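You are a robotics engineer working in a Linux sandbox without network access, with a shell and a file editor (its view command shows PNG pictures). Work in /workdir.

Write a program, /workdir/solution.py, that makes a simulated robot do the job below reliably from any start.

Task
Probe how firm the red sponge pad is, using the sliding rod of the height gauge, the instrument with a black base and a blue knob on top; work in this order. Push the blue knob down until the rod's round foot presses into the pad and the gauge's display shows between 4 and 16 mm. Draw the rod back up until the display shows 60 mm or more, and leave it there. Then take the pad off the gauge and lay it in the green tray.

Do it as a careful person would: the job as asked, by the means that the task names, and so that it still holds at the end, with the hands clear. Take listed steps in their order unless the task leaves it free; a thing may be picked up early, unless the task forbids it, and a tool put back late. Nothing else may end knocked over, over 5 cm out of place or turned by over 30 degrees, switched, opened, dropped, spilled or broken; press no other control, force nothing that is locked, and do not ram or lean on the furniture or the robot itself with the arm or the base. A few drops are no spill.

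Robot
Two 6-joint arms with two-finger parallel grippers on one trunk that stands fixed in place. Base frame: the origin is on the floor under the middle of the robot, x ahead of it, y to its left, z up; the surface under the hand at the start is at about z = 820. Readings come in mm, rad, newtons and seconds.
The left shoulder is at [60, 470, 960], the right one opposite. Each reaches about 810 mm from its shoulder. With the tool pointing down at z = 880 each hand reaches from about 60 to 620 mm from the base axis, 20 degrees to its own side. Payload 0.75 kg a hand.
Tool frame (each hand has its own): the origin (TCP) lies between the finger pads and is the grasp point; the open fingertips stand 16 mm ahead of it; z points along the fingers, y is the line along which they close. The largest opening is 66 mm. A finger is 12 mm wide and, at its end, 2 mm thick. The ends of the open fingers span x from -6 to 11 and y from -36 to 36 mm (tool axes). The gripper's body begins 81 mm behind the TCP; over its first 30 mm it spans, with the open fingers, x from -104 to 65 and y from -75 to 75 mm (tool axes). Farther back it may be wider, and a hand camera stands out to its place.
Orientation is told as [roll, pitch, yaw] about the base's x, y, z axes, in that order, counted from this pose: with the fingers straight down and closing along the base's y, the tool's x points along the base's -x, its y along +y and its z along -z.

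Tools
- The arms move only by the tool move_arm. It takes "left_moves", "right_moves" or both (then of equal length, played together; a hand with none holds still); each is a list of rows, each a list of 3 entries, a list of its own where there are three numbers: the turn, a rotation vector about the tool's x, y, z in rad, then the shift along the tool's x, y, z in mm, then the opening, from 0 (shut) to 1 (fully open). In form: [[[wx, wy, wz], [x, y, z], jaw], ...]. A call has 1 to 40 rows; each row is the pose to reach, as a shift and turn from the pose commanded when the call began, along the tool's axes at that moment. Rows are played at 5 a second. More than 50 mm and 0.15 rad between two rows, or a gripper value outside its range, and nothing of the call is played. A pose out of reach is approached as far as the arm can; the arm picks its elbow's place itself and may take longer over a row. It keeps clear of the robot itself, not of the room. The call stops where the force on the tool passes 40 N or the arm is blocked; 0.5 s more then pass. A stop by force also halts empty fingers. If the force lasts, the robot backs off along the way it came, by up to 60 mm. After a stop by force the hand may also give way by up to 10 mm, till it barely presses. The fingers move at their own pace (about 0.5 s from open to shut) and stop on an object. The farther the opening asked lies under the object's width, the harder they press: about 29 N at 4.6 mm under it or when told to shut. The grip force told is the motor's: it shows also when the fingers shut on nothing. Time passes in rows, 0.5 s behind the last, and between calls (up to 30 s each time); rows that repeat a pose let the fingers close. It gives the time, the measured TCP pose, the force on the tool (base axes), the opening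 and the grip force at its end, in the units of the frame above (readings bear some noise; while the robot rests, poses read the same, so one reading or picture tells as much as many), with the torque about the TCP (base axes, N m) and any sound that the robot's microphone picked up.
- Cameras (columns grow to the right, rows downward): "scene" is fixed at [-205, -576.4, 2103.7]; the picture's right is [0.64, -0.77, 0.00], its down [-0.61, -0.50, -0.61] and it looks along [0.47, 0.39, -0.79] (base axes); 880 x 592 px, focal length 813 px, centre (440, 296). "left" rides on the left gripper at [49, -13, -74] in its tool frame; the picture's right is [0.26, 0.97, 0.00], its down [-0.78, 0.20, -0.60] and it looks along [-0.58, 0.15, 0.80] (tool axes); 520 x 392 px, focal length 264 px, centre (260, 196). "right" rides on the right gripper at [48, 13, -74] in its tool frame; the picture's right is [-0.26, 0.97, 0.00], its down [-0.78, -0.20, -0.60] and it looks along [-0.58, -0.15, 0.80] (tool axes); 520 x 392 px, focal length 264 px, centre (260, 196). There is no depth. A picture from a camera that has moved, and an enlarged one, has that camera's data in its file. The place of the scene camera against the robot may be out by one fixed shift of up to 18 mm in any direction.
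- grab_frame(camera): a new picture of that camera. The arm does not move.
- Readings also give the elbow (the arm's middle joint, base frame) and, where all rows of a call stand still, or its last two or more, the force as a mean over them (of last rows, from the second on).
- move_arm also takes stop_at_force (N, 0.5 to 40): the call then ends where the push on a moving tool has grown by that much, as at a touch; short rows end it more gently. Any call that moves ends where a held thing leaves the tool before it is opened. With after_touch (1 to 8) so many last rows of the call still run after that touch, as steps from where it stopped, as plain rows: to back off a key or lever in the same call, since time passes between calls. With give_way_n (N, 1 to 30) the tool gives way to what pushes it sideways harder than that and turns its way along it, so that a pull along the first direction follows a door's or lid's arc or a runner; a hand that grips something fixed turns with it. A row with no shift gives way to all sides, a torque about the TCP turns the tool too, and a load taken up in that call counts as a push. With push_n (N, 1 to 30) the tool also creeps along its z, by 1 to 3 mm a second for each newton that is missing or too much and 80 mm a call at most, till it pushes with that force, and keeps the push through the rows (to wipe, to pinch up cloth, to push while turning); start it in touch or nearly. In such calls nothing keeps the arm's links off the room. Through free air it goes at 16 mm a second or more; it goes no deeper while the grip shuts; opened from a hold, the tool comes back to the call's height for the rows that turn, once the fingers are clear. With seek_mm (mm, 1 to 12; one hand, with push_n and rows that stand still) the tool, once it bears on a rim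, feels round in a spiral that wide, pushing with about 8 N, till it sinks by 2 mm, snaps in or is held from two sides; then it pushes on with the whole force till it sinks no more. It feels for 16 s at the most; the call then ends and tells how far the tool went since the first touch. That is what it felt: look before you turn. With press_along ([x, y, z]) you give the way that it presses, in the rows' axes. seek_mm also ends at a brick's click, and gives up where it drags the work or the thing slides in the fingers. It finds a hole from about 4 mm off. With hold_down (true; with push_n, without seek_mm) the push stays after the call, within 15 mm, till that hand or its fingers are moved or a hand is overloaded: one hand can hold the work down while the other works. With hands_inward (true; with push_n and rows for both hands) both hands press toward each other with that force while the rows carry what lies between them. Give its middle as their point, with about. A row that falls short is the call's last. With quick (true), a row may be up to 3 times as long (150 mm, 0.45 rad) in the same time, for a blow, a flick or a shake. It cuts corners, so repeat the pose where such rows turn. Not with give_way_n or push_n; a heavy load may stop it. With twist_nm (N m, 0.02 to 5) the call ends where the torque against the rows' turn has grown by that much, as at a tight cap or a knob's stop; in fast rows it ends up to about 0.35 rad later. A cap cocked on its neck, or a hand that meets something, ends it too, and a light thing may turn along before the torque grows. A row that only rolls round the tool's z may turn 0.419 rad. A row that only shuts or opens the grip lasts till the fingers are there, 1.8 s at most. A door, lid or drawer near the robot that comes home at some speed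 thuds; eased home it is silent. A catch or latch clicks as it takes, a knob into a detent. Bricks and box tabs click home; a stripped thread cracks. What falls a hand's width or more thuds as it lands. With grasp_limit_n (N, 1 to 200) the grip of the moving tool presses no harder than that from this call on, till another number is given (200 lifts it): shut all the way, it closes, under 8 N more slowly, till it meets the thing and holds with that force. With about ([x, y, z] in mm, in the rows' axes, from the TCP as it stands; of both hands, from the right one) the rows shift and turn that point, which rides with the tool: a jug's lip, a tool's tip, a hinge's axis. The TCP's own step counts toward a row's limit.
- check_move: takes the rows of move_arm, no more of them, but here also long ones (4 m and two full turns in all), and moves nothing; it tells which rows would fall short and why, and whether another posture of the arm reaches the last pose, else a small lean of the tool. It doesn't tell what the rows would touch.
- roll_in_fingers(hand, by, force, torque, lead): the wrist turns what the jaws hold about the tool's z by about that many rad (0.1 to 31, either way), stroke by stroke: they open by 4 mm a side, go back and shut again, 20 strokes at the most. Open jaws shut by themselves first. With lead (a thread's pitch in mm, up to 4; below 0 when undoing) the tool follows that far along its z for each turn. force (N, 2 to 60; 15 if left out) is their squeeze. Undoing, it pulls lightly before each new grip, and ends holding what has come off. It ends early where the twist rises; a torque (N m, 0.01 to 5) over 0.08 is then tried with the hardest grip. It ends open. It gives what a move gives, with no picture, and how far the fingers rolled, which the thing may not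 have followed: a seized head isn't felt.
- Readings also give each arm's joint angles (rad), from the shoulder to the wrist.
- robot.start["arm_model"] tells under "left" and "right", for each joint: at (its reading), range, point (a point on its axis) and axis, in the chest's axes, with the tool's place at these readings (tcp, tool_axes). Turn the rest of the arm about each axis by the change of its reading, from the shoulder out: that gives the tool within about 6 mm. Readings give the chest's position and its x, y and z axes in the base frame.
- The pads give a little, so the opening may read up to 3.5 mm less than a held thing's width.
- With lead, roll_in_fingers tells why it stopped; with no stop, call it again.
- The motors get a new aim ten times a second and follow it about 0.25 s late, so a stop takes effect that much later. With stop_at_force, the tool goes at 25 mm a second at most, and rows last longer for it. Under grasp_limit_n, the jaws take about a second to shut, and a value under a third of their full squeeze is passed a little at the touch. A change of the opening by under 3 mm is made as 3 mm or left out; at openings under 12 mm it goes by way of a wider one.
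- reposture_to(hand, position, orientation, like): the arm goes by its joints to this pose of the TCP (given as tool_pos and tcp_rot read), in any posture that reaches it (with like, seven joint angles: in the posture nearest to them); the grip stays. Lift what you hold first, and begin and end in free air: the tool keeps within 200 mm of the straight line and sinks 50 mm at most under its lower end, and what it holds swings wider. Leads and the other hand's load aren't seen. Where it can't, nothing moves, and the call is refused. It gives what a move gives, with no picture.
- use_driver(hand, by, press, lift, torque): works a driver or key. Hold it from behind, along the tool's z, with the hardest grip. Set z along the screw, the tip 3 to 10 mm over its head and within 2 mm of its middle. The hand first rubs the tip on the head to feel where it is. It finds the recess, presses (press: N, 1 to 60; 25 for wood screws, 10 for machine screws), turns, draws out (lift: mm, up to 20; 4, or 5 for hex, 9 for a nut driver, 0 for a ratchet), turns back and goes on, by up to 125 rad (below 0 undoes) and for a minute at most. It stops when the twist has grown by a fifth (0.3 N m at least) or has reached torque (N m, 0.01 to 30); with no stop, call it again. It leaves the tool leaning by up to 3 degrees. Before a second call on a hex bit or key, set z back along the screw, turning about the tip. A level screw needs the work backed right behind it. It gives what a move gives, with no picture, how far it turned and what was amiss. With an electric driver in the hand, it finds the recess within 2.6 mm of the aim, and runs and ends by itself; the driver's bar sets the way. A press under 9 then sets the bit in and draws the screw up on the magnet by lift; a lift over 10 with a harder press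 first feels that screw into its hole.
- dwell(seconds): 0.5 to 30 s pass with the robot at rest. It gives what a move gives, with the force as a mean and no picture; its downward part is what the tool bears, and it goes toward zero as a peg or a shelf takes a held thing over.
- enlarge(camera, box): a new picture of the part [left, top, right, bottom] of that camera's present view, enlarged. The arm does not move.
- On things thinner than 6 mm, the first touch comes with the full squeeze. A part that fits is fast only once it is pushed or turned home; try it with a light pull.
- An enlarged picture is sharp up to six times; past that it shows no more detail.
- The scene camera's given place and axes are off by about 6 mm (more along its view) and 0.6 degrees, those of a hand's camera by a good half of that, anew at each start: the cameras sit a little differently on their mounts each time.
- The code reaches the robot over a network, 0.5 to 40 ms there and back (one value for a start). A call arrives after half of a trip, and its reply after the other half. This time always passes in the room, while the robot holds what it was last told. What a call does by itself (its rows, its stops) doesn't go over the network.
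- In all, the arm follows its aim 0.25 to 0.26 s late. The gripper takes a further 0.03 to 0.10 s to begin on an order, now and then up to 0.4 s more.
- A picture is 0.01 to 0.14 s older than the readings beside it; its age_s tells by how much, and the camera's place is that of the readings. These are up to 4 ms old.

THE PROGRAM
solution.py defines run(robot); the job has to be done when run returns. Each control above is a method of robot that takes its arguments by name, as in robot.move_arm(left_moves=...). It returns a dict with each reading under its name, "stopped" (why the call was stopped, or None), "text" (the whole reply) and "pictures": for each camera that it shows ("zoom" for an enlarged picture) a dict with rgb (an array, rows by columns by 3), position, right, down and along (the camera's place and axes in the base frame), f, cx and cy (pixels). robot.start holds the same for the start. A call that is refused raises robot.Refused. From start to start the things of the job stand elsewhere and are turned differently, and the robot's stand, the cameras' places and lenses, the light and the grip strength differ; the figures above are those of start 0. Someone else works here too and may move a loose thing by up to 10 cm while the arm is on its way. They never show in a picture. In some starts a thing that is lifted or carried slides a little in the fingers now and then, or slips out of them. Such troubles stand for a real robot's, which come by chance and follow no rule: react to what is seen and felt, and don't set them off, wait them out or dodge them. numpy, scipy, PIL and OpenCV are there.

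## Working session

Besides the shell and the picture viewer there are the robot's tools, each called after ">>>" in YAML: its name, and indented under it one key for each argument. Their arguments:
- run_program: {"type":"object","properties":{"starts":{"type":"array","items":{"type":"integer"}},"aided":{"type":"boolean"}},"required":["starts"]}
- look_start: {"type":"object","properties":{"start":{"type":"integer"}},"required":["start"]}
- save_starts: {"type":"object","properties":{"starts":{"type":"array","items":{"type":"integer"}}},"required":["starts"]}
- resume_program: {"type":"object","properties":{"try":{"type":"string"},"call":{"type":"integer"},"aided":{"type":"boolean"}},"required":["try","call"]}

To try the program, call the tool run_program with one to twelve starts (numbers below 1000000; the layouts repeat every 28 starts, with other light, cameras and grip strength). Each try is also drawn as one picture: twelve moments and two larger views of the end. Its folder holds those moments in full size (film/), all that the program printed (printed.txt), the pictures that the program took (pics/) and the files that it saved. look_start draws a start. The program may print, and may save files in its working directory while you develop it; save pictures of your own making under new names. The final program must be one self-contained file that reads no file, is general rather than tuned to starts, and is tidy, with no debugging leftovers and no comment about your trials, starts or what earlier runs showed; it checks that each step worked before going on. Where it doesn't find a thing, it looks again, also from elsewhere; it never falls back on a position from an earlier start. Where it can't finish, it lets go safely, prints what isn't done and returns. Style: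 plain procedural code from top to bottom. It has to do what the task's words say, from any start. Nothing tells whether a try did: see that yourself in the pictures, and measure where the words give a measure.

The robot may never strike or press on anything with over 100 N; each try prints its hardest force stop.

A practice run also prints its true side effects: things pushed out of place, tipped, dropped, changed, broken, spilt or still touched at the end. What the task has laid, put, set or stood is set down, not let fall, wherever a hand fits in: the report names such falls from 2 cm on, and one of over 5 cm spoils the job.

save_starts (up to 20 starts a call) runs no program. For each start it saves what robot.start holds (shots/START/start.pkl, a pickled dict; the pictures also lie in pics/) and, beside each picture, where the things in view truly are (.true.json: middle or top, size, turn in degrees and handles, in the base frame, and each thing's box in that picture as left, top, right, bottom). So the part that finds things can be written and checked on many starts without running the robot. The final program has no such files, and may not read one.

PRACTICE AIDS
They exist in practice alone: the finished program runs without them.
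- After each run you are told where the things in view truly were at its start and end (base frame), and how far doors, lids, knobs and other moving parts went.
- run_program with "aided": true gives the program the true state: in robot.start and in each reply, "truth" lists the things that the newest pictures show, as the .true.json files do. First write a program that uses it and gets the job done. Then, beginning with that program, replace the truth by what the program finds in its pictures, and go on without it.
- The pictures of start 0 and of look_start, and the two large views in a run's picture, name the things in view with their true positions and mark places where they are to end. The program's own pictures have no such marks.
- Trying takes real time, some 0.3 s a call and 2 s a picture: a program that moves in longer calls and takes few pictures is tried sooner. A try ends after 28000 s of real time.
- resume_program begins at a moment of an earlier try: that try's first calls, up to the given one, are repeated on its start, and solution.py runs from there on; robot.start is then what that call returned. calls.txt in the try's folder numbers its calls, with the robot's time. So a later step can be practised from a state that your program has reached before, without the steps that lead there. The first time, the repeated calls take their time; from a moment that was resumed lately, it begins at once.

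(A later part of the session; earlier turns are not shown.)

```bash
cd /workdir; ls; ls src dev; wc -l src/*.py; ls runs | tail -30
```

```text
build.sh
dev
main.py
pics
runs
shots
solution.py
src
src_bak_017
src_bak_019
start0
summ.py
dev:
base.py
e1.py
e2.py
e3.py
e4.py
e5.py
e6.py
edit.py
fits.py
h.py
mkdig.py
mont.py
pics.py
t1.py
t10.py
t11.py
t12.py
t13.py
t14.py
t15.py
t16.py
t2.py
t3.py
t4.py
t5.py
t6.py
t7.py
t8.py
t9.py
tr.sh
vis.py
x1.py
x2.py
x3.py
x4.py
x5.py
x6.py
x7.py

src:
a_digits.py
a_head.py
b_geom.py
c_vis.py
d_ocr.py
e_plan.py
f_act.py
z_debug.py
   20 src/a_digits.py
   63 src/a_head.py
   88 src/b_geom.py
  232 src/c_vis.py
   51 src/d_ocr.py
  189 src/e_plan.py
  464 src/f_act.py
   63 src/z_debug.py
 1170 total
020_start5
020_start8
021_start281
021_start282
021_start283
021_start284
021_start289
021_start292
021_start296
021_start301
021_start302
021_start303
021_start304
021_start306
022_start12
022_start16
022_start18
022_start2
022_start24
022_start25
022_start3
022_start9
023_start10
023_start16
023_start18
023_start2
023_start24
023_start25
023_start3
023_start7
```

```bash
cd /workdir; cat build.sh; cat src/a_head.py; cat src/b_geom.py
```

```text
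#!/bin/sh
cd /workdir
cat src/a_head.py src/a_digits.py src/b_geom.py src/c_vis.py src/d_ocr.py src/e_plan.py src/f_act.py > main.py
cp main.py solution.py
for f in "$@"; do cat $f >> solution.py; done
python3 -m pyflakes main.py 2>/dev/null; python3 -c "import solution"
"""Probe the red sponge pad with the height gauge, then lay the pad in the green tray.

Lengths are in mm and angles in degrees. A pose is a pair (position, 3x3 matrix of axes).
The scene camera tells roughly where things are; the hands' own cameras guide the last stretch.
"""
import itertools
import re
from types import SimpleNamespace

import cv2
import numpy as np
from scipy.ndimage import map_coordinates
from scipy.optimize import least_squares
from scipy.spatial.transform import Rotation

TABLE_Z = 820.0
UP = np.array([0.0, 0.0, 1.0])

# The pad and the tray, each about its own middle. A box is its lowest and its highest corner.
PAD = np.array([99.0, 67.0, 16.0])
TRAY = np.array([260.0, 190.0, 40.0])
TRAY_INSIDE, TRAY_FLOOR = np.array([122.0, 87.0]), 3.0
TRAY_OUTSIDE = np.array([-TRAY / 2, TRAY / 2])
TRAY_BOXES = np.array([
    [[122, -95, -20], [130, 95, 20]], [[-130, -95, -20], [-122, 95, 20]],
    [[-130, 87, -20], [130, 95, 20]], [[-130, -95, -20], [130, -87, 20]]])

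# The gauge, from the table under its rod, with x from the display to the column.
KNOB = np.array([28.0, 28.0, 17.0])
KNOB_AT_ZERO, ROD_TRAVEL = 259.3, 70.0
DISPLAY = np.array([-15.0, 0.0, 215.0])
PAD_SEAT = np.array([-20.0, 0.0, 48.0])
GAUGE_BOXES = np.array([
    [[-68, -80, 0], [122, 80, 40]], [[-30, -30, 100], [30, 30, 120]], [[-15, -36, 188], [15, 36, 242]],
    [[-14, -14, 120], [14, 14, 340]], [[15, -25, 40], [115, 25, 280]]])

# The robot. The fingers' outlines and the balls that fill half an open hand are in tool axes.
SHOULDERS = {'right': np.array([60.0, -470.0, 960.0]), 'left': np.array([60.0, 470.0, 960.0])}
ARM_LINK, WRIST_REACH = 303.0, 585.0
WRIST = np.array([0.0, 0.0, -200.0])
FINGERTIP = np.array([3.5, 0.0, 16.5])
FINGER_OUTLINES = np.array([
    [[15.4, -33, -5.7], [8.6, -33, 16.5], [-1.7, -33, 16.5], [-5.5, -33, -1.2]],
    [[14.2, 33, 1.7], [8.8, 33, 16.6], [-1.6, 33, 16.7], [-3.3, 33, -4.0]]])
HAND_BALLS = np.array([
    [3.5, 33, 12, 5], [4, 35, -4, 9], [5, 38, -25, 12], [5, 42, -52, 16], [0, 55, -96, 22],
    [0, 15, -100, 35], [47, 13, -84, 20], [-55, 0, -106, 26], [-92, 10, -97, 14], [0, 0, -170, 45],
    [0, 0, -215, 70]])

# The pad is as wide as the open jaws, so it is pinched across a corner.
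PINCH_DEPTH, PINCH_HEIGHT, PINCH_JAW = 29.0, -4.5, 0.5
ALL_DIPS, LOW_DIPS = range(35, 91, 5), (35, 40)  # only a low hand fits under the display
LEAST_HOLD = 0.8  # newtons
OVERHANG = 86.0  # how far the pinched pad reaches beyond the fingertips
# Places on the fingertips' way to a pinch, as distances behind it and above it.
HOVER, FIRST_LOOK, CLOSE_LOOKS, LAST_STRETCH = (95, 120), (62, 70), [(36, 42), (22, 22)], [(12, 8), (-2, 5)]
# Heights of the carried pad under the gauge's foot and elsewhere, and its way in front of the gauge.
UNDER_FOOT_Z, CARRY_Z = TABLE_Z + 76, TABLE_Z + 145
GATE = np.array([-140.0, 0.0, 100.0])
# A pad that leans on the tray's rim or the gauge's base is swept off, just above these equally high edges.
EDGE_HEIGHT = 40.0
SWEEP_Z, SWEEP_JAW = TABLE_Z + EDGE_HEIGHT + 7, 0.3


# ---------------------------------------------------------------- geometry

def unit(v):
    return np.asarray(v, float) / np.linalg.norm(v)


def turn(axis, degrees):
    return Rotation.from_euler(axis, degrees, degrees=True).as_matrix()


def heading(v):
    return np.degrees(np.arctan2(v[1], v[0]))


def pointing(azimuth, dip):
    """Axes of a tool that points to the azimuth, dip degrees below level, camera underneath."""
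    return turn('z', azimuth) @ turn('y', dip + 90)


def ahead_of(axes):
    """The level direction in which such a tool points."""
    return unit(np.cross(axes[:, 1], UP))


def placed(pose, points):
    """Points given in the pose's own frame, in the base frame."""
    return pose[0] + np.asarray(points, float) @ pose[1].T


def local(pose, points):
    """Points given in the base frame, in the pose's own frame."""
    return (points - pose[0]) @ pose[1]


def outside_box(pose, box, points):
    """Level distance of the points from a box in that pose; below 0 inside it."""
    at = local(pose, points)
    beyond = np.maximum(box[0] - at, at - box[1])[..., :2]
    return np.linalg.norm(np.maximum(beyond, 0), axis=-1) + np.minimum(beyond.max(-1), 0)


def is_level(pose):
    return pose[1][2, 2] > np.cos(np.radians(12))


def is_same_place(pose, other):
    """Whether two poses of a thing whose ends are alike agree."""
    return np.linalg.norm(pose[0] - other[0]) < 8 and abs(pose[1][:, 0] @ other[1][:, 1]) < 0.08


def project(cam, points):
    d = np.asarray(points, float) - cam['position']
    uv = np.stack([d @ cam['right'], d @ cam['down']], -1) / np.maximum(d @ cam['along'], 1)[..., None]
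    return uv * cam['f'] + [cam['cx'], cam['cy']]


def rays(cam, uv):
    xy = (np.asarray(uv, float) - [cam['cx'], cam['cy']]) / cam['f']
    return cam['along'] + xy @ np.array([cam['right'], cam['down']])


def cast(cam, uv, z):
    """The points at height z that the pixels show."""
    d = rays(cam, uv)
    return cam['position'] + d * (z - cam['position'][2]) / d[..., 2:]


def within_reach(point):
    return min(np.linalg.norm(point - shoulder) for shoulder in SHOULDERS.values()) < 830


def rounded_block(size, corner, edge=0.0):
    """Points that span a block with rounded corners and edges."""
    points = []
    for signs in itertools.product((1, -1), repeat=3):
        for a, b in itertools.product(np.linspace(0, np.pi / 2, 7), np.linspace(0, np.pi / 2, 3)):
            r = corner - edge + edge * np.cos(b)
            bulge = [r * np.cos(a), r * np.sin(a), edge * np.sin(b)]
            points.append((size / 2 - [corner, corner, edge] + bulge) * signs)
    return np.unique(np.round(points, 3), axis=0)


PAD_SHAPE = rounded_block(PAD, 6, 1.5)
PAD_FACE = PAD_SHAPE[PAD_SHAPE[:, 2] > 0]
TRAY_SHAPE = rounded_block(TRAY, 14)
KNOB_SHAPE = rounded_block(KNOB, KNOB[0] / 2)
```

```bash
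cd /workdir; cat src/e_plan.py
```

```text
# ---------------------------------------------------------------- choosing where the hand goes

def is_on_gauge(job, point):
    return outside_box(job.gauge, GAUGE_BOXES[0], point) < 0


def lies_under_foot(job, pad):
    return np.linalg.norm((pad[0] - placed(job.gauge, PAD_SEAT))[:2]) < 30


def support_z(job, point):
    """Height of what a thing at that point would lie on."""
    if is_on_gauge(job, point):
        return TABLE_Z + EDGE_HEIGHT
    return TABLE_Z + TRAY_FLOOR * np.all(np.abs(local(job.tray, point)[:2]) < TRAY_INSIDE)


def room_in_tray(job, centres, axes):
    """Least distance from the tray's walls of a pad at each of the centres."""
    half = np.abs(PAD_SHAPE @ axes.T @ job.tray[1]).max(0)[:2]
    return (TRAY_INSIDE - half - np.abs(local(job.tray, centres)[..., :2])).min(-1)


def clearance(job, tool, above, jaw=1.0):
    """Least distance of the hand from the parts of gauge and tray that rise over that height.

    The table counts too, except for the ends of the fingers.
    """
    balls = HAND_BALLS - np.outer(HAND_BALLS[:, 2] > -60, [0, 33 * (1 - jaw), 0, 0])
    balls = np.vstack([balls, balls * [1, -1, 1, 1]])
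    centres = tool[0][..., None, :] + balls[:, :3] @ tool[1].T
    gaps = [(centres[..., 2] - balls[:, 3] - TABLE_Z)[..., balls[:, 2] < -40].min(-1)]
    for pose, boxes in ((job.gauge, GAUGE_BOXES), (job.tray, TRAY_BOXES)):
        points = local(pose, centres)
        for low, high in boxes[pose[0][2] + boxes[:, 1, 2] > above]:
            beyond = np.maximum(0, np.maximum(low - points, points - high))
            gaps.append((np.linalg.norm(beyond, axis=-1) - balls[:, 3]).min(-1))
    return np.min(gaps, axis=0)


def strain(hand, tool):
    """A cost for the arm's posture; huge where it is out of reach or the wrist may wind up.

    The wrist winds up to its stops where the tool passes through the forearm's line or over it.
    """
    arm = placed(tool, WRIST) - SHOULDERS[hand]
    length, azimuth = np.linalg.norm(arm, axis=-1), np.radians(heading(arm.T))
    slope = np.arccos(np.minimum(1, length / 2 / ARM_LINK)) - np.arcsin(arm[..., 2] / length)
    x, y, z = tool[1][:, 2]
    ahead, aside = x * np.cos(azimuth) + y * np.sin(azimuth), y * np.cos(azimuth) - x * np.sin(azimuth)
    bend = np.hypot(aside, np.maximum(0, -z * np.cos(slope) - ahead * np.sin(slope)))
    askew = np.abs((heading(tool[1][:, 1]) - 90 - np.degrees(azimuth) + 180) % 360 - 180)
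    cost = 0.1 * np.maximum(0, length - 530) + 10 * (askew / 60) ** 2 + 60 * np.maximum(0, 0.35 - bend)
    return np.where((length > 200) & (length < WRIST_REACH) & (askew < 100) & (bend > 0.18), cost, 1000)


def passable(hand, poses):
    """Whether the arm can follow straight moves through all these poses."""
    for (start, axes), (end, end_axes) in zip(poses, poses[1:]):
        spin = Rotation.from_matrix(axes.T @ end_axes).as_rotvec()
        for part in np.linspace(0.1, 1, 12):
            tool = start + part * (end - start), axes @ Rotation.from_rotvec(part * spin).as_matrix()
            if strain(hand, tool) > 500:
                return False
    return True


def cheapest(options):
    """Of pairs of a cost and a choice, the choice that costs least, or None."""
    return min(options, key=lambda option: option[0], default=(0, None))[1]


def pinch_pose(pad, pinch, back=0.0, up=0.0):
    """Pose of the tool for a pinch, which is its fingertips' place, azimuth and dip in the pad's frame."""
    tip, azimuth, dip = pinch
    axes = pad[1] @ pointing(azimuth, dip)
    return placed(pad, tip) - axes @ FINGERTIP - back * ahead_of(axes) + up * UP, axes


def choose_pinch(job, pad, hands, dips):
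    """The hand and the pinch for the best way to take the pad by a corner, or None if there is no room."""
    options = []
    for hand, corner, dip in itertools.product(hands, itertools.product((1, -1), repeat=2), dips):
        tip = np.r_[corner * (PAD[:2] / 2 - PINCH_DEPTH / np.sqrt(2)), PINCH_HEIGHT]
        pinch = tip, heading(-np.array(corner)), dip
        tool, hover = pinch_pose(pad, pinch), pinch_pose(pad, pinch, *HOVER)
        gaps = [clearance(job, pinch_pose(pad, pinch, *at), pad[0][2])
                for at in [HOVER, FIRST_LOOK, *CLOSE_LOOKS, *LAST_STRETCH, (0, 0), (20, 30)]]
        if min(gaps[:2]) > 5 and min(gaps) > -4 and passable(hand, [job.home[hand], hover, tool]):
            cost = strain(hand, tool) - 2 * min(*gaps, 15) + 200 * (min(gaps) < 0) + 0.3 * abs(dip - 65)
            options.append((cost + 20 * hands.index(hand), (hand, pinch)))
    return cheapest(options)


def open_ground(job, points):
    """How far the points are from the tray's rim, the gauge's base and the ends of the table's bare strip."""
    return np.min([np.abs(outside_box(job.tray, TRAY_OUTSIDE, points) + 4),
                   outside_box(job.gauge, GAUGE_BOXES[0], points), job.gauge[0][0] - points[..., 0],
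                   points[..., 0] - placed(job.tray, TRAY_SHAPE)[:, 0].min() + 20], axis=0)


def choose_sweep(job, centre):
    """How to push a pad from the edge that it leans on to open ground, or None.

    Returns the hand, its axes, its places down to the ground nearby, and its places for the sweep.
    """
    ways = [turn('z', angle)[:, 0] for angle in range(0, 360, 10)]
    best_way = max(ways, key=lambda way: open_ground(job, centre + np.outer([15, 30, 45, 60], way)).sum())
    ground = max((centre + 100 * way for way in ways), key=lambda point: open_ground(job, point))
    ground[2] = support_z(job, ground)
    options = []
    for hand, veer, swing, dip in itertools.product(SHOULDERS, (-25, 0, 25), range(-60, 61, 20), range(40, 91, 10)):
        axes = pointing(heading(centre - SHOULDERS[hand]) + swing, dip)
        tips = np.r_[centre[:2], SWEEP_Z] + np.outer(range(-60, 41, 20), turn('z', veer) @ best_way)
        approach = [tips[0] - back * ahead_of(axes) + up * UP for back, up in ((50, 60), (10, 30))]
        down = ground + np.outer([110, 45, 12, 0], UP) - axes @ FINGERTIP
        sweep = np.vstack([approach, tips]) - axes @ FINGERTIP
        gap = min(clearance(job, (down, axes), TABLE_Z, SWEEP_JAW).min(),
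                  clearance(job, (sweep, axes), SWEEP_Z, SWEEP_JAW).min())
        if gap > 6 and tips[0][0] < job.gauge[0][0] and passable(hand, [job.home[hand], (down[-1], axes), (sweep[2], axes)]):
            cost = strain(hand, (sweep, axes)).max() - 2 * min(gap, 25) + 0.3 * (abs(dip - 75) + abs(veer))
            options.append((cost + 15 * (not job.offset[hand].any()), (hand, axes, down, sweep)))
    return cheapest(options)


def is_at_gauge(job, pose):
    return np.linalg.norm((pose[0] - job.gauge[0])[:2]) < 130


def at_carry_height(job, pose):
    return np.r_[pose[0][:2], UNDER_FOOT_Z if is_at_gauge(job, pose) else CARRY_Z], pose[1]


def choose_spot(job, hand, pinch, centres, room_at):
    """The best of these centres for the pinched pad, as its pose and the pinch there, or None."""
    tip, azimuth, dip = pinch
    outward = heading(centres.mean(0) - SHOULDERS[hand])
    best, best_cost = None, 500
    for swing, steeper in itertools.product(range(-50, 51, 10), range(-25, 21, 5)):
        if not 38 < dip + steeper <= 90:
            continue
        axes = turn('z', outward + swing - azimuth)
        tool = pinch_pose((centres, axes), (tip, azimuth, dip + steeper))
        room, gap = room_at(centres, axes), clearance(job, tool, TABLE_Z + 10)
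        cost = strain(hand, tool) - np.minimum(room, 35) - np.minimum(gap, 20) - 0.05 * room
        cost += 0.4 * abs(steeper) + 40 * (steeper < -10)
        cost[(room < 15) | (gap < 8)] = 1000
        k = np.argmin(cost)
        hover = pinch_pose(at_carry_height(job, (centres[k] + job.offset[hand], axes)), pinch)
        if cost[k] < best_cost and passable(hand, [tool_pose(job, hand), hover, (tool[0][k], tool[1])]):
            best, best_cost = ((centres[k], axes), (tip, azimuth, dip + steeper)), cost[k]
    return best


def spot_in_tray(job, hand, pinch):
    height = TRAY_FLOOR + (PAD[2] - TRAY[2]) / 2
    centres = placed(job.tray, [[x, y, height] for x in range(-72, 73, 6) for y in range(-40, 41, 5)])
    return choose_spot(job, hand, pinch, centres, lambda at, axes: room_in_tray(job, at, axes))


def spot_on_table(job, hand, pinch):
    """A place between gauge and tray where the other hand can take the pad over."""
    other = SHOULDERS['left' if hand == 'right' else 'right']
    centres = np.linspace(placed(job.gauge, GATE), job.tray[0], 40) * [1, 1, 0] + (TABLE_Z + PAD[2] / 2) * UP

    def room_at(at, _):
        from_tray = outside_box(job.tray, TRAY_OUTSIDE, at)
        from_gauge = np.linalg.norm((at - job.gauge[0])[:, :2], axis=1)
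        return np.min([from_tray - 100, from_gauge - 140, 700 - np.linalg.norm(at - other, axis=1)], axis=0)

    return choose_spot(job, hand, pinch, centres, room_at)


def spot_on_gauge(job, hand, pinch):
    """The pad's seat under the foot, with the pad turned so that the hand stays in front."""
    spots = [((placed(job.gauge, PAD_SEAT), job.gauge[1] @ turn('z', yaw)), pinch)
             for yaw in range(0, 360, 90) if np.cos(np.radians(yaw + pinch[1])) > 0]
    options = [(strain(hand, pinch_pose(*spot)), spot) for spot in spots]
    return cheapest([option for option in options if option[0] < 500])


def before_gauge(job, hand, pinch, axes):
    """The pose by way of which the held pad goes into the gauge and out, turned to ease the wrist."""
    def cost(pad):
        tool = pinch_pose((pad[0] + job.offset[hand], pad[1]), pinch)
        return strain(hand, tool) + 1000 * (not passable(hand, [tool_pose(job, hand), tool]))

    return min([(placed(job.gauge, GATE), turn('z', yaw) @ axes) for yaw in range(-30, 31, 10)], key=cost)
```

```bash
cd /workdir; cat src/f_act.py
```

```text
# ---------------------------------------------------------------- moving and looking

def tool_pose(job, hand):
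    tilt = Rotation.from_euler('xyz', job.readings[hand + '_tcp_rot']).as_matrix()
    return np.array(job.readings[hand + '_tool_pos'], float), tilt @ turn('y', 180)


def play(job, hand, rows, **options):
    """One call of move_arm. A stop is trouble, unless it only doubts a hold that is still there."""
    reply = job.robot.move_arm(**{hand + '_moves': rows}, **options)
    job.readings.update(reply)
    if reply['stopped'] and 'held thing left' not in reply['stopped']:
        raise Trouble(f"the {hand} arm {reply['stopped']}")
    if reply['stopped'] and job.holder == hand:
        check_hold(job)


def move(job, hand, pose, step=40.0, rest=0):
    """One straight move by as much as the hand reads away from the pose."""
    tool = tool_pose(job, hand)
    shift, spin = local(tool, pose[0]), Rotation.from_matrix(tool[1].T @ pose[1]).as_rotvec()
    count = int(np.clip(np.ceil(max(np.linalg.norm(shift) / step, np.linalg.norm(spin) / 0.14)), 1, 35))
    rows = [[(spin * k / count).tolist(), (shift * k / count).tolist(), job.jaw[hand]] for k in range(1, count + 1)]
    play(job, hand, rows + rows[-1:] * rest)


def off_by(job, hand, pose):
    return np.linalg.norm(tool_pose(job, hand)[0] - pose[0])


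def settle(job, hand, pose, within, step=40.0):
    """Moves again while the soft joints leave the hand off the pose."""
    for _ in range(4):
        move(job, hand, pose, step)
        if off_by(job, hand, pose) < within:
            return
    if off_by(job, hand, pose) > within + 12:
        raise Trouble(f'the {hand} arm falls short')


def touch_down(job, hand):
    """Lowers the hand till it bears lightly on what is just under it."""
    for _ in range(3):
        before = tool_pose(job, hand)
        play(job, hand, [[[0, 0, 0], [0, 0, 0], job.jaw[hand]]] * 6, push_n=3, press_along=(-UP @ before[1]).tolist())
        if off_by(job, hand, before) < 10:
            return


def shift_hand(job, hand, by, step=40.0, rest=0):
    position, axes = tool_pose(job, hand)
    move(job, hand, (position + by, axes), step, rest)


def ease_off(job, hand):
    """Raises the hand through the slack of its joints till it is just off what it bore on."""
    clear = tool_pose(job, hand)[0][2] + 4
    for _ in range(8):
        if tool_pose(job, hand)[0][2] < clear:
            shift_hand(job, hand, 6 * UP)


def set_jaw(job, hand, opening):
    job.jaw[hand] = opening
    shift_hand(job, hand, np.zeros(3), rest=3)


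def park(job, hand):
    """Brings the arm back to where it began, by its joints if a straight move leaves it wound up."""
    if off_by(job, hand, job.home[hand]) > 40:
        move(job, hand, job.home[hand])
    start = job.robot.start
    joints = start[hand + '_joint angles']
    if np.abs(np.subtract(job.readings[hand + '_joint angles'], joints)).max() > 0.7:
        job.readings.update(job.robot.reposture_to(
            hand=hand, position=start[hand + '_tool_pos'], orientation=start[hand + '_tcp_rot'], like=joints))


def park_both(job):
    for hand in job.home:
        park(job, hand)


def let_go(job, hand):
    """Opens the hand, lifts it off what it was at, and draws it back."""
    if job.jaw[hand] < 1:
        set_jaw(job, hand, 1.0)
    if off_by(job, hand, job.home[hand]) > 40:
        position, axes = tool_pose(job, hand)
        settle(job, hand, (position + 28 * UP, axes), 10, step=15)
        shift_hand(job, hand, -100 * axes[:, 2])


def hand_picture(job, hand):
    """A picture of the hand's camera, placed rightly against the fingers."""
    pic = job.robot.grab_frame(camera=hand)['pictures'][hand]
    cam, tool = job.cameras[hand], tool_pose(job, hand)
    axes = {axis: tool[1] @ cam[axis] for axis in ('right', 'down', 'along')}
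    return {**pic, **axes, 'position': placed(tool, cam['position']), 'rise': 30.0}


def scene_picture(job):
    return {**job.robot.grab_frame(camera='scene')['pictures']['scene'], 'rise': 0.1}


def aim_camera(job, hand, eye, target):
    """Brings the hand's camera to the eye, looking between the fingertips at the target."""
    sight = unit(target - eye)
    axes = pointing(heading(sight), 30 - np.degrees(np.arcsin(sight[2])))
    move(job, hand, (eye - axes @ job.cameras[hand]['position'], axes))


def calibrate(job):
    """Finds the places of the hands' cameras; tries another background if the fingers show badly."""
    for hand, home in job.home.items():
        results = [calibrate_camera(job.robot.start['pictures'][hand], home, hand)]
        while results[-1][1] < 0.7 and len(results) < 3:
            shift_hand(job, hand, np.array([30, -0.15 * SHOULDERS[hand][1], 0]), rest=2)
            pic = job.robot.grab_frame(camera=hand)['pictures'][hand]
            results.append(calibrate_camera(pic, tool_pose(job, hand), hand))
        job.cameras[hand] = max(results, key=lambda result: result[1])[0]
        park(job, hand)


def search(job, name, find):
    """Looks for a thing with the scene camera, then with the arms aside, then with their cameras."""
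    found = find(scene_picture(job))
    if found is None:
        for hand, (position, axes) in job.home.items():
            move(job, hand, (position + [-60, 0.3 * position[1], 60], axes))
        found = find(scene_picture(job))
        park_both(job)
    for hand, ahead in itertools.product(job.home, (150, 0)):
        if found is None:
            position = job.home[hand][0]
            eye = position * [1, 0.6, 1] + [-40, 0, 120]
            aim_camera(job, hand, eye, np.array([position[0] + 100 + ahead, 0.2 * position[1], TABLE_Z + ahead]))
            found = find(hand_picture(job, hand))
            park(job, hand)
    if found is None:
        raise Trouble(f'the {name} is not to be seen')
    return found


def find_pad(job, pic):
    pad = find_lying(pic, 'red', PAD_SHAPE, TABLE_Z + 28, 0.2)
    return pad and (find_lying(pic, 'red', PAD_SHAPE, support_z(job, pad[0]) + PAD[2] / 2, 0.2) or pad)


def survey(job):
    """With the hands parked, finds gauge, tray and pad anew; returns the pad's pose."""
    park_both(job)
    pic = scene_picture(job)
    job.gauge = (find_gauge(pic, job.reading) or job.gauge
                 or search(job, 'height gauge', lambda other: find_gauge(other, job.reading)))
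    job.tray = find_tray(pic) or search(job, 'green tray', find_tray)
    return find_pad(job, pic) or search(job, 'red pad', lambda other: find_pad(job, other))


# ---------------------------------------------------------------- working the gauge

def read_display(job):
    """Reads the display with the left hand's camera, from one viewpoint after another."""
    display = placed(job.gauge, DISPLAY)
    for eye in (None, [-250, 190, 45], [-200, 170, 90], [-190, 190, 20]):
        if eye is not None:
            aim_camera(job, 'left', placed(job.gauge, DISPLAY + eye), display)
        elif off_by(job, 'left', job.home['left']) < 100:
            continue
        cam = job.cameras['left']
        middle = project(cam, local(tool_pose(job, 'left'), display))
        for zoom in (4, 6, 2.5):
            half = np.array(cam['rgb'].shape[1::-1]) / 2 / zoom
            box = np.r_[middle - half, middle + half].round().astype(int).tolist()
            value = display_value(job.robot.enlarge(camera='left', box=box)['pictures']['zoom'], job.gauge)
            if value is not None and value <= ROD_TRAVEL + 1:
                job.reading = value
                return value
    raise Trouble('the display can not be read')


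def holds_knob(job):
    return job.jaw['right'] == 0 and abs(job.readings['right_grip_width'] - KNOB[0]) < 8


def grip_knob(job):
    """Takes the knob from the front, steering by the right hand's camera."""
    axes = job.gauge[1] @ pointing(-8, 22)
    seen = placed(job.gauge, (KNOB_AT_ZERO + job.reading) * UP)
    knob = seen + job.offset['right']
    for back in (90, 55, 28):
        settle(job, 'right', (knob - back * axes[:, 2], axes), back / 6)
        knob = refine_knob(hand_picture(job, 'right'), knob)
        if knob is None:
            raise Trouble('the knob is not where it was seen')
    settle(job, 'right', (knob - 2 * axes[:, 0], axes), 2.5, step=15)
    set_jaw(job, 'right', 0.0)
    if not holds_knob(job):
        raise Trouble('the fingers missed the knob')
    job.offset['right'] = (knob - seen) * [1, 1, 0]


def slide_knob(job, by):
    """Moves the held knob up or down and returns what the display shows then."""
    shift_hand(job, 'right', by * UP, step=10, rest=1)
    if not holds_knob(job):
        raise Trouble('the knob slipped out of the fingers')
    return read_display(job)


def slide_rod(job, low, high):
    """Moves the held knob till the display shows a value between low and high."""
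    for _ in range(6):
        if low <= job.reading <= high or low <= slide_knob(job, (low + high) / 2 - job.reading) <= high:
            return
    raise Trouble(f'the display stays at {job.reading} mm')


def press_pad(job):
    """Presses the foot well into the pad. Tells whether the pad was felt to hold the rod back."""
    read_display(job)
    grip_knob(job)
    slide_rod(job, PAD[2] + 1, PAD[2] + 7)
    for _ in range(6):
        before = job.reading
        if slide_knob(job, -8) < 13.5:
            break
    if not 4 < job.reading < 15.5:
        raise Trouble(f'the display shows {job.reading} mm with the rod pressed down')
    print(f'Rod pressed down: the display shows {job.reading:.1f} mm.')
    return before - job.reading < 4


def raise_rod(job):
    """Leaves the rod drawn up, and checks that it stays there untouched."""
    if holds_knob(job) or read_display(job) < 62:
        if not holds_knob(job):
            job.gauge = find_gauge(scene_picture(job), job.reading) or job.gauge
            grip_knob(job)
        slide_rod(job, 64.5, 69)
        let_go(job, 'right')
        if read_display(job) < 62:
            raise Trouble(f'the rod sank back to {job.reading} mm')
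    print(f'The rod is up: the display shows {job.reading:.1f} mm.')


# ---------------------------------------------------------------- handling the pad

def approach_pad(job, seen, hands, dips):
    """Goes to where a hand's camera has a clear view of the corner to be pinched.

    Returns the hand, the pinch and the pad's pose by that camera, or None if the pad lies badly for it.
    """
    for _ in range(3):
        choice = choose_pinch(job, seen, hands, dips)
        if choice is None:
            return None
        hand, pinch = choice
        expected = seen[0] + job.offset[hand], seen[1]
        move(job, hand, pinch_pose(expected, pinch, *HOVER))
        settle(job, hand, pinch_pose(expected, pinch, *FIRST_LOOK), 12)
        pad, share = refine_pad(hand_picture(job, hand), expected, is_on_gauge(job, seen[0]), roughly=True)
        lies_flat = share > 0.5 and is_level(pad) and abs(pad[0][2] - seen[0][2]) < 25
        if lies_flat and np.linalg.norm((pad[0] - expected[0])[:2]) < 20:
            return hand, pinch, pad
        if np.linalg.norm((survey(job)[0] - seen[0])[:2]) > (8 if lies_flat else 30):
            raise Trouble('the pad has moved')
        if not lies_flat:
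            return None
        job.offset[hand] = pad[0] - seen[0]
    raise Trouble('the pad is not where it was seen')


def sweep_off(job, seen):
    """Pushes the pad off the edge that it leans on, after feeling for the height of the ground."""
    scene = job.robot.start['pictures']['scene']
    choice = choose_sweep(job, cast(scene, project(scene, seen[0]), TABLE_Z + 28))
    if choice is None or lies_under_foot(job, seen):
        raise Trouble('the fingers can not get at the pad')
    print('The pad does not lie free and flat; pushing it clear.')
    hand, axes, down, sweep = choice
    job.jaw[hand], job.laid = SWEEP_JAW, False
    for place in down[:-1] + job.offset[hand]:
        settle(job, hand, (place, axes), 10)
    touch_down(job, hand)
    offset = np.r_[job.offset[hand][:2], tool_pose(job, hand)[0][2] - down[-1][2]]
    move(job, hand, (down[0] + offset, axes))
    for place in sweep[:3] + offset:
        settle(job, hand, (place, axes), 3, step=20)
    for place in sweep[3:] + offset:
        move(job, hand, (place, axes), step=10)
    shift_hand(job, hand, 40 * UP)
    let_go(job, hand)


def pinch_pad(job, hand, pinch, pad, on_gauge):
    """Runs the open fingers up to a corner of the pad and closes them low down. Returns the pad's pose."""
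    for at in CLOSE_LOOKS:
        move(job, hand, pinch_pose(pad, pinch, *at), step=15)
        nearer, share = refine_pad(hand_picture(job, hand), pad, on_gauge)
        if share < 0.2 or share > 0.7 and np.linalg.norm(nearer[0] - pad[0]) > 12:
            raise Trouble('the pad has moved')
        if share > 0.7:
            pad = nearer
    for at in LAST_STRETCH:
        move(job, hand, pinch_pose(pad, pinch, *at), step=10)
    touch_down(job, hand)
    for opening in ((1 + PINCH_JAW) / 2, PINCH_JAW):
        set_jaw(job, hand, opening)
    job.holder, job.laid = hand, False
    check_hold(job)
    return pad


def check_hold(job):
    """Feels for the pad between the fingers, and closes them farther if the hold has slackened."""
    hand, job.holder = job.holder, None
    while job.readings[hand + '_grasp_force'] < LEAST_HOLD:
        if job.jaw[hand] < PINCH_JAW / 2:
            raise Trouble('the pad is not in the fingers')
        set_jaw(job, hand, job.jaw[hand] - 0.1)
    job.holder = hand


def bring_pad(job, pad, pinch, within):
    """Brings the held pad to a pose given as the scene camera would see it."""
    hand = job.holder
    settle(job, hand, pinch_pose((pad[0] + job.offset[hand], pad[1]), pinch), within, step=25)
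    check_hold(job)


def sag_of(job):
    """By how many degrees the held pad is seen to hang down from the fingertips."""
    pic, tool = hand_picture(job, job.holder), tool_pose(job, job.holder)
    angles = np.arange(0, 81, 5)
    ends = [placed(tool, FINGERTIP) + 0.7 * OVERHANG * (np.cos(angle) * ahead_of(tool[1]) - np.sin(angle) * UP)
            for angle in np.radians(angles)]
    return angles[sample(np.float32(colour_of(pic['rgb'], 'red')[0]), project(pic, ends)) > 0.5].max(initial=0)


def lay_pad(job, pad, pinch, sag):
    """Lays the held pad down and lets go. One that sags is let down in an arc about its far end."""
    hand = job.holder
    for angle in np.radians([angle for angle in (70, 52, 35) if angle < sag and not is_at_gauge(job, pad)]):
        at = OVERHANG * (np.cos(angle) - 1), OVERHANG * np.sin(angle)
        move(job, hand, pinch_pose((pad[0] + job.offset[hand], pad[1]), pinch, *at), step=20)
    for up, within in ((28, 8), (10, 6)):
        bring_pad(job, (pad[0] + up * UP, pad[1]), pinch, within)
    touch_down(job, hand)
    job.holder, job.laid = None, True
    ease_off(job, hand)
    let_go(job, hand)


def shift_pad(job, seen, spot_for, hands, dips):
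    """Takes the pad and lays it on the spot chosen for it, or where the other hand can go on."""
    view = approach_pad(job, seen, hands, dips)
    if view is None:
        sweep_off(job, seen)
        return
    hand, pinch, pad = view
    job.offset[hand] = pinch_pad(job, hand, pinch, pad, is_on_gauge(job, seen[0]))[0] - seen[0]
    held = seen
    if is_at_gauge(job, held):
        backward = held[1] @ turn('z', pinch[1]) @ [-20, 0, 0]
        bring_pad(job, (at_carry_height(job, held)[0] + backward, held[1]), pinch, 6)
        held = before_gauge(job, hand, pinch, held[1])
        bring_pad(job, held, pinch, 10)
    bring_pad(job, at_carry_height(job, held), pinch, 15)
    if spot_for is spot_on_gauge:
        bring_pad(job, before_gauge(job, hand, pinch, held[1]), pinch, 10)

    for _ in range(4):
        spot = spot_for(job, hand, pinch) or spot_on_table(job, hand, pinch)
        if spot is None:
            raise Trouble('there is no place within reach for the pad')
        bring_pad(job, at_carry_height(job, spot[0]), pinch, 8)
        pic = scene_picture(job)
        if not tray_has_moved(pic, job.tray):
            break
        job.tray = find_tray(pic) or job.tray
    lay_pad(job, *spot, sag_of(job) + spot[1][2] - pinch[2])


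def set_down(job):
    """Lowers a pad that is still held onto what is under it."""
    hand, job.holder = job.holder, None
    if hand:
        position, axes = tool_pose(job, hand)
        tip = placed((position, axes), FINGERTIP) - job.offset[hand]
        support = max(support_z(job, tip + ahead * axes[:, 2]) for ahead in (0, 50))
        settle(job, hand, (position + UP * min(0, support + 15 - tip[2]), axes), 6, step=15)
        touch_down(job, hand)
        ease_off(job, hand)


# ---------------------------------------------------------------- the job

def put_pad_back(job):
    """Brings a pad that has been moved back under the gauge's foot."""
    raise_rod(job)
    for _ in range(3):
        pad = survey(job)
        if lies_under_foot(job, pad):
            return
        print('The pad is not under the foot; putting it back.')
        shift_pad(job, pad, spot_on_gauge, ['right', 'left'], LOW_DIPS)
    raise Trouble('the pad is not under the foot')


def probe_pad(job):
    """Presses the rod into the pad; looks whether the pad is still there if it was not felt."""
    if not lies_under_foot(job, survey(job)):
        put_pad_back(job)
    if not press_pad(job):
        raise_rod(job)
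        if not lies_under_foot(job, survey(job)):
            raise Trouble('the foot came down beside the pad')


def stow_pad(job):
    """Lays the pad in the tray, by way of the table if one hand can't reach both."""
    for _ in range(4):
        pad = survey(job)
        if job.laid and room_in_tray(job, *pad) > -4:
            print('The pad lies in the tray.')
            return
        hands = sorted(SHOULDERS, key=lambda hand: np.linalg.norm(job.tray[0] - SHOULDERS[hand]))
        shift_pad(job, pad, spot_in_tray, hands, ALL_DIPS)
    raise Trouble('the pad does not lie in the tray')


def withdraw(job):
    """Sets down what is held, lets go and parks both hands, as far as they will go."""
    moves = [(set_down, [])] + [(action, [hand]) for hand in job.home for action in (let_go, park)]
    for action, arguments in moves:
        try:
            action(job, *arguments)
        except (Trouble, job.robot.Refused) as trouble:
            print(f'While withdrawing: {trouble}.')


def run(robot):
    job = SimpleNamespace(
        robot=robot, readings=dict(robot.start), cameras={}, gauge=None, tray=None,
        jaw={hand: 1.0 for hand in SHOULDERS}, offset={hand: np.zeros(3) for hand in SHOULDERS},
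        reading=ROD_TRAVEL, holder=None, laid=False)
    job.home = {hand: tool_pose(job, hand) for hand in SHOULDERS}
    steps = [('get the cameras ready', calibrate), ('press the rod into the pad', probe_pad),
             ('draw the rod back up', raise_rod), ('lay the pad in the tray', stow_pad),
             ('see that the rod is still up', raise_rod), ('take the hands clear', park_both)]
    for number, (name, step) in enumerate(steps):
        for _ in range(6):
            try:
                step(job)
                break
            except (Trouble, robot.Refused) as trouble:
                print(f'Trying to {name}: {trouble}.')
                withdraw(job)
        else:
            print('Not done: ' + '; '.join(name for name, _ in steps[number:]) + '.')
            return
    print('Done.')
```

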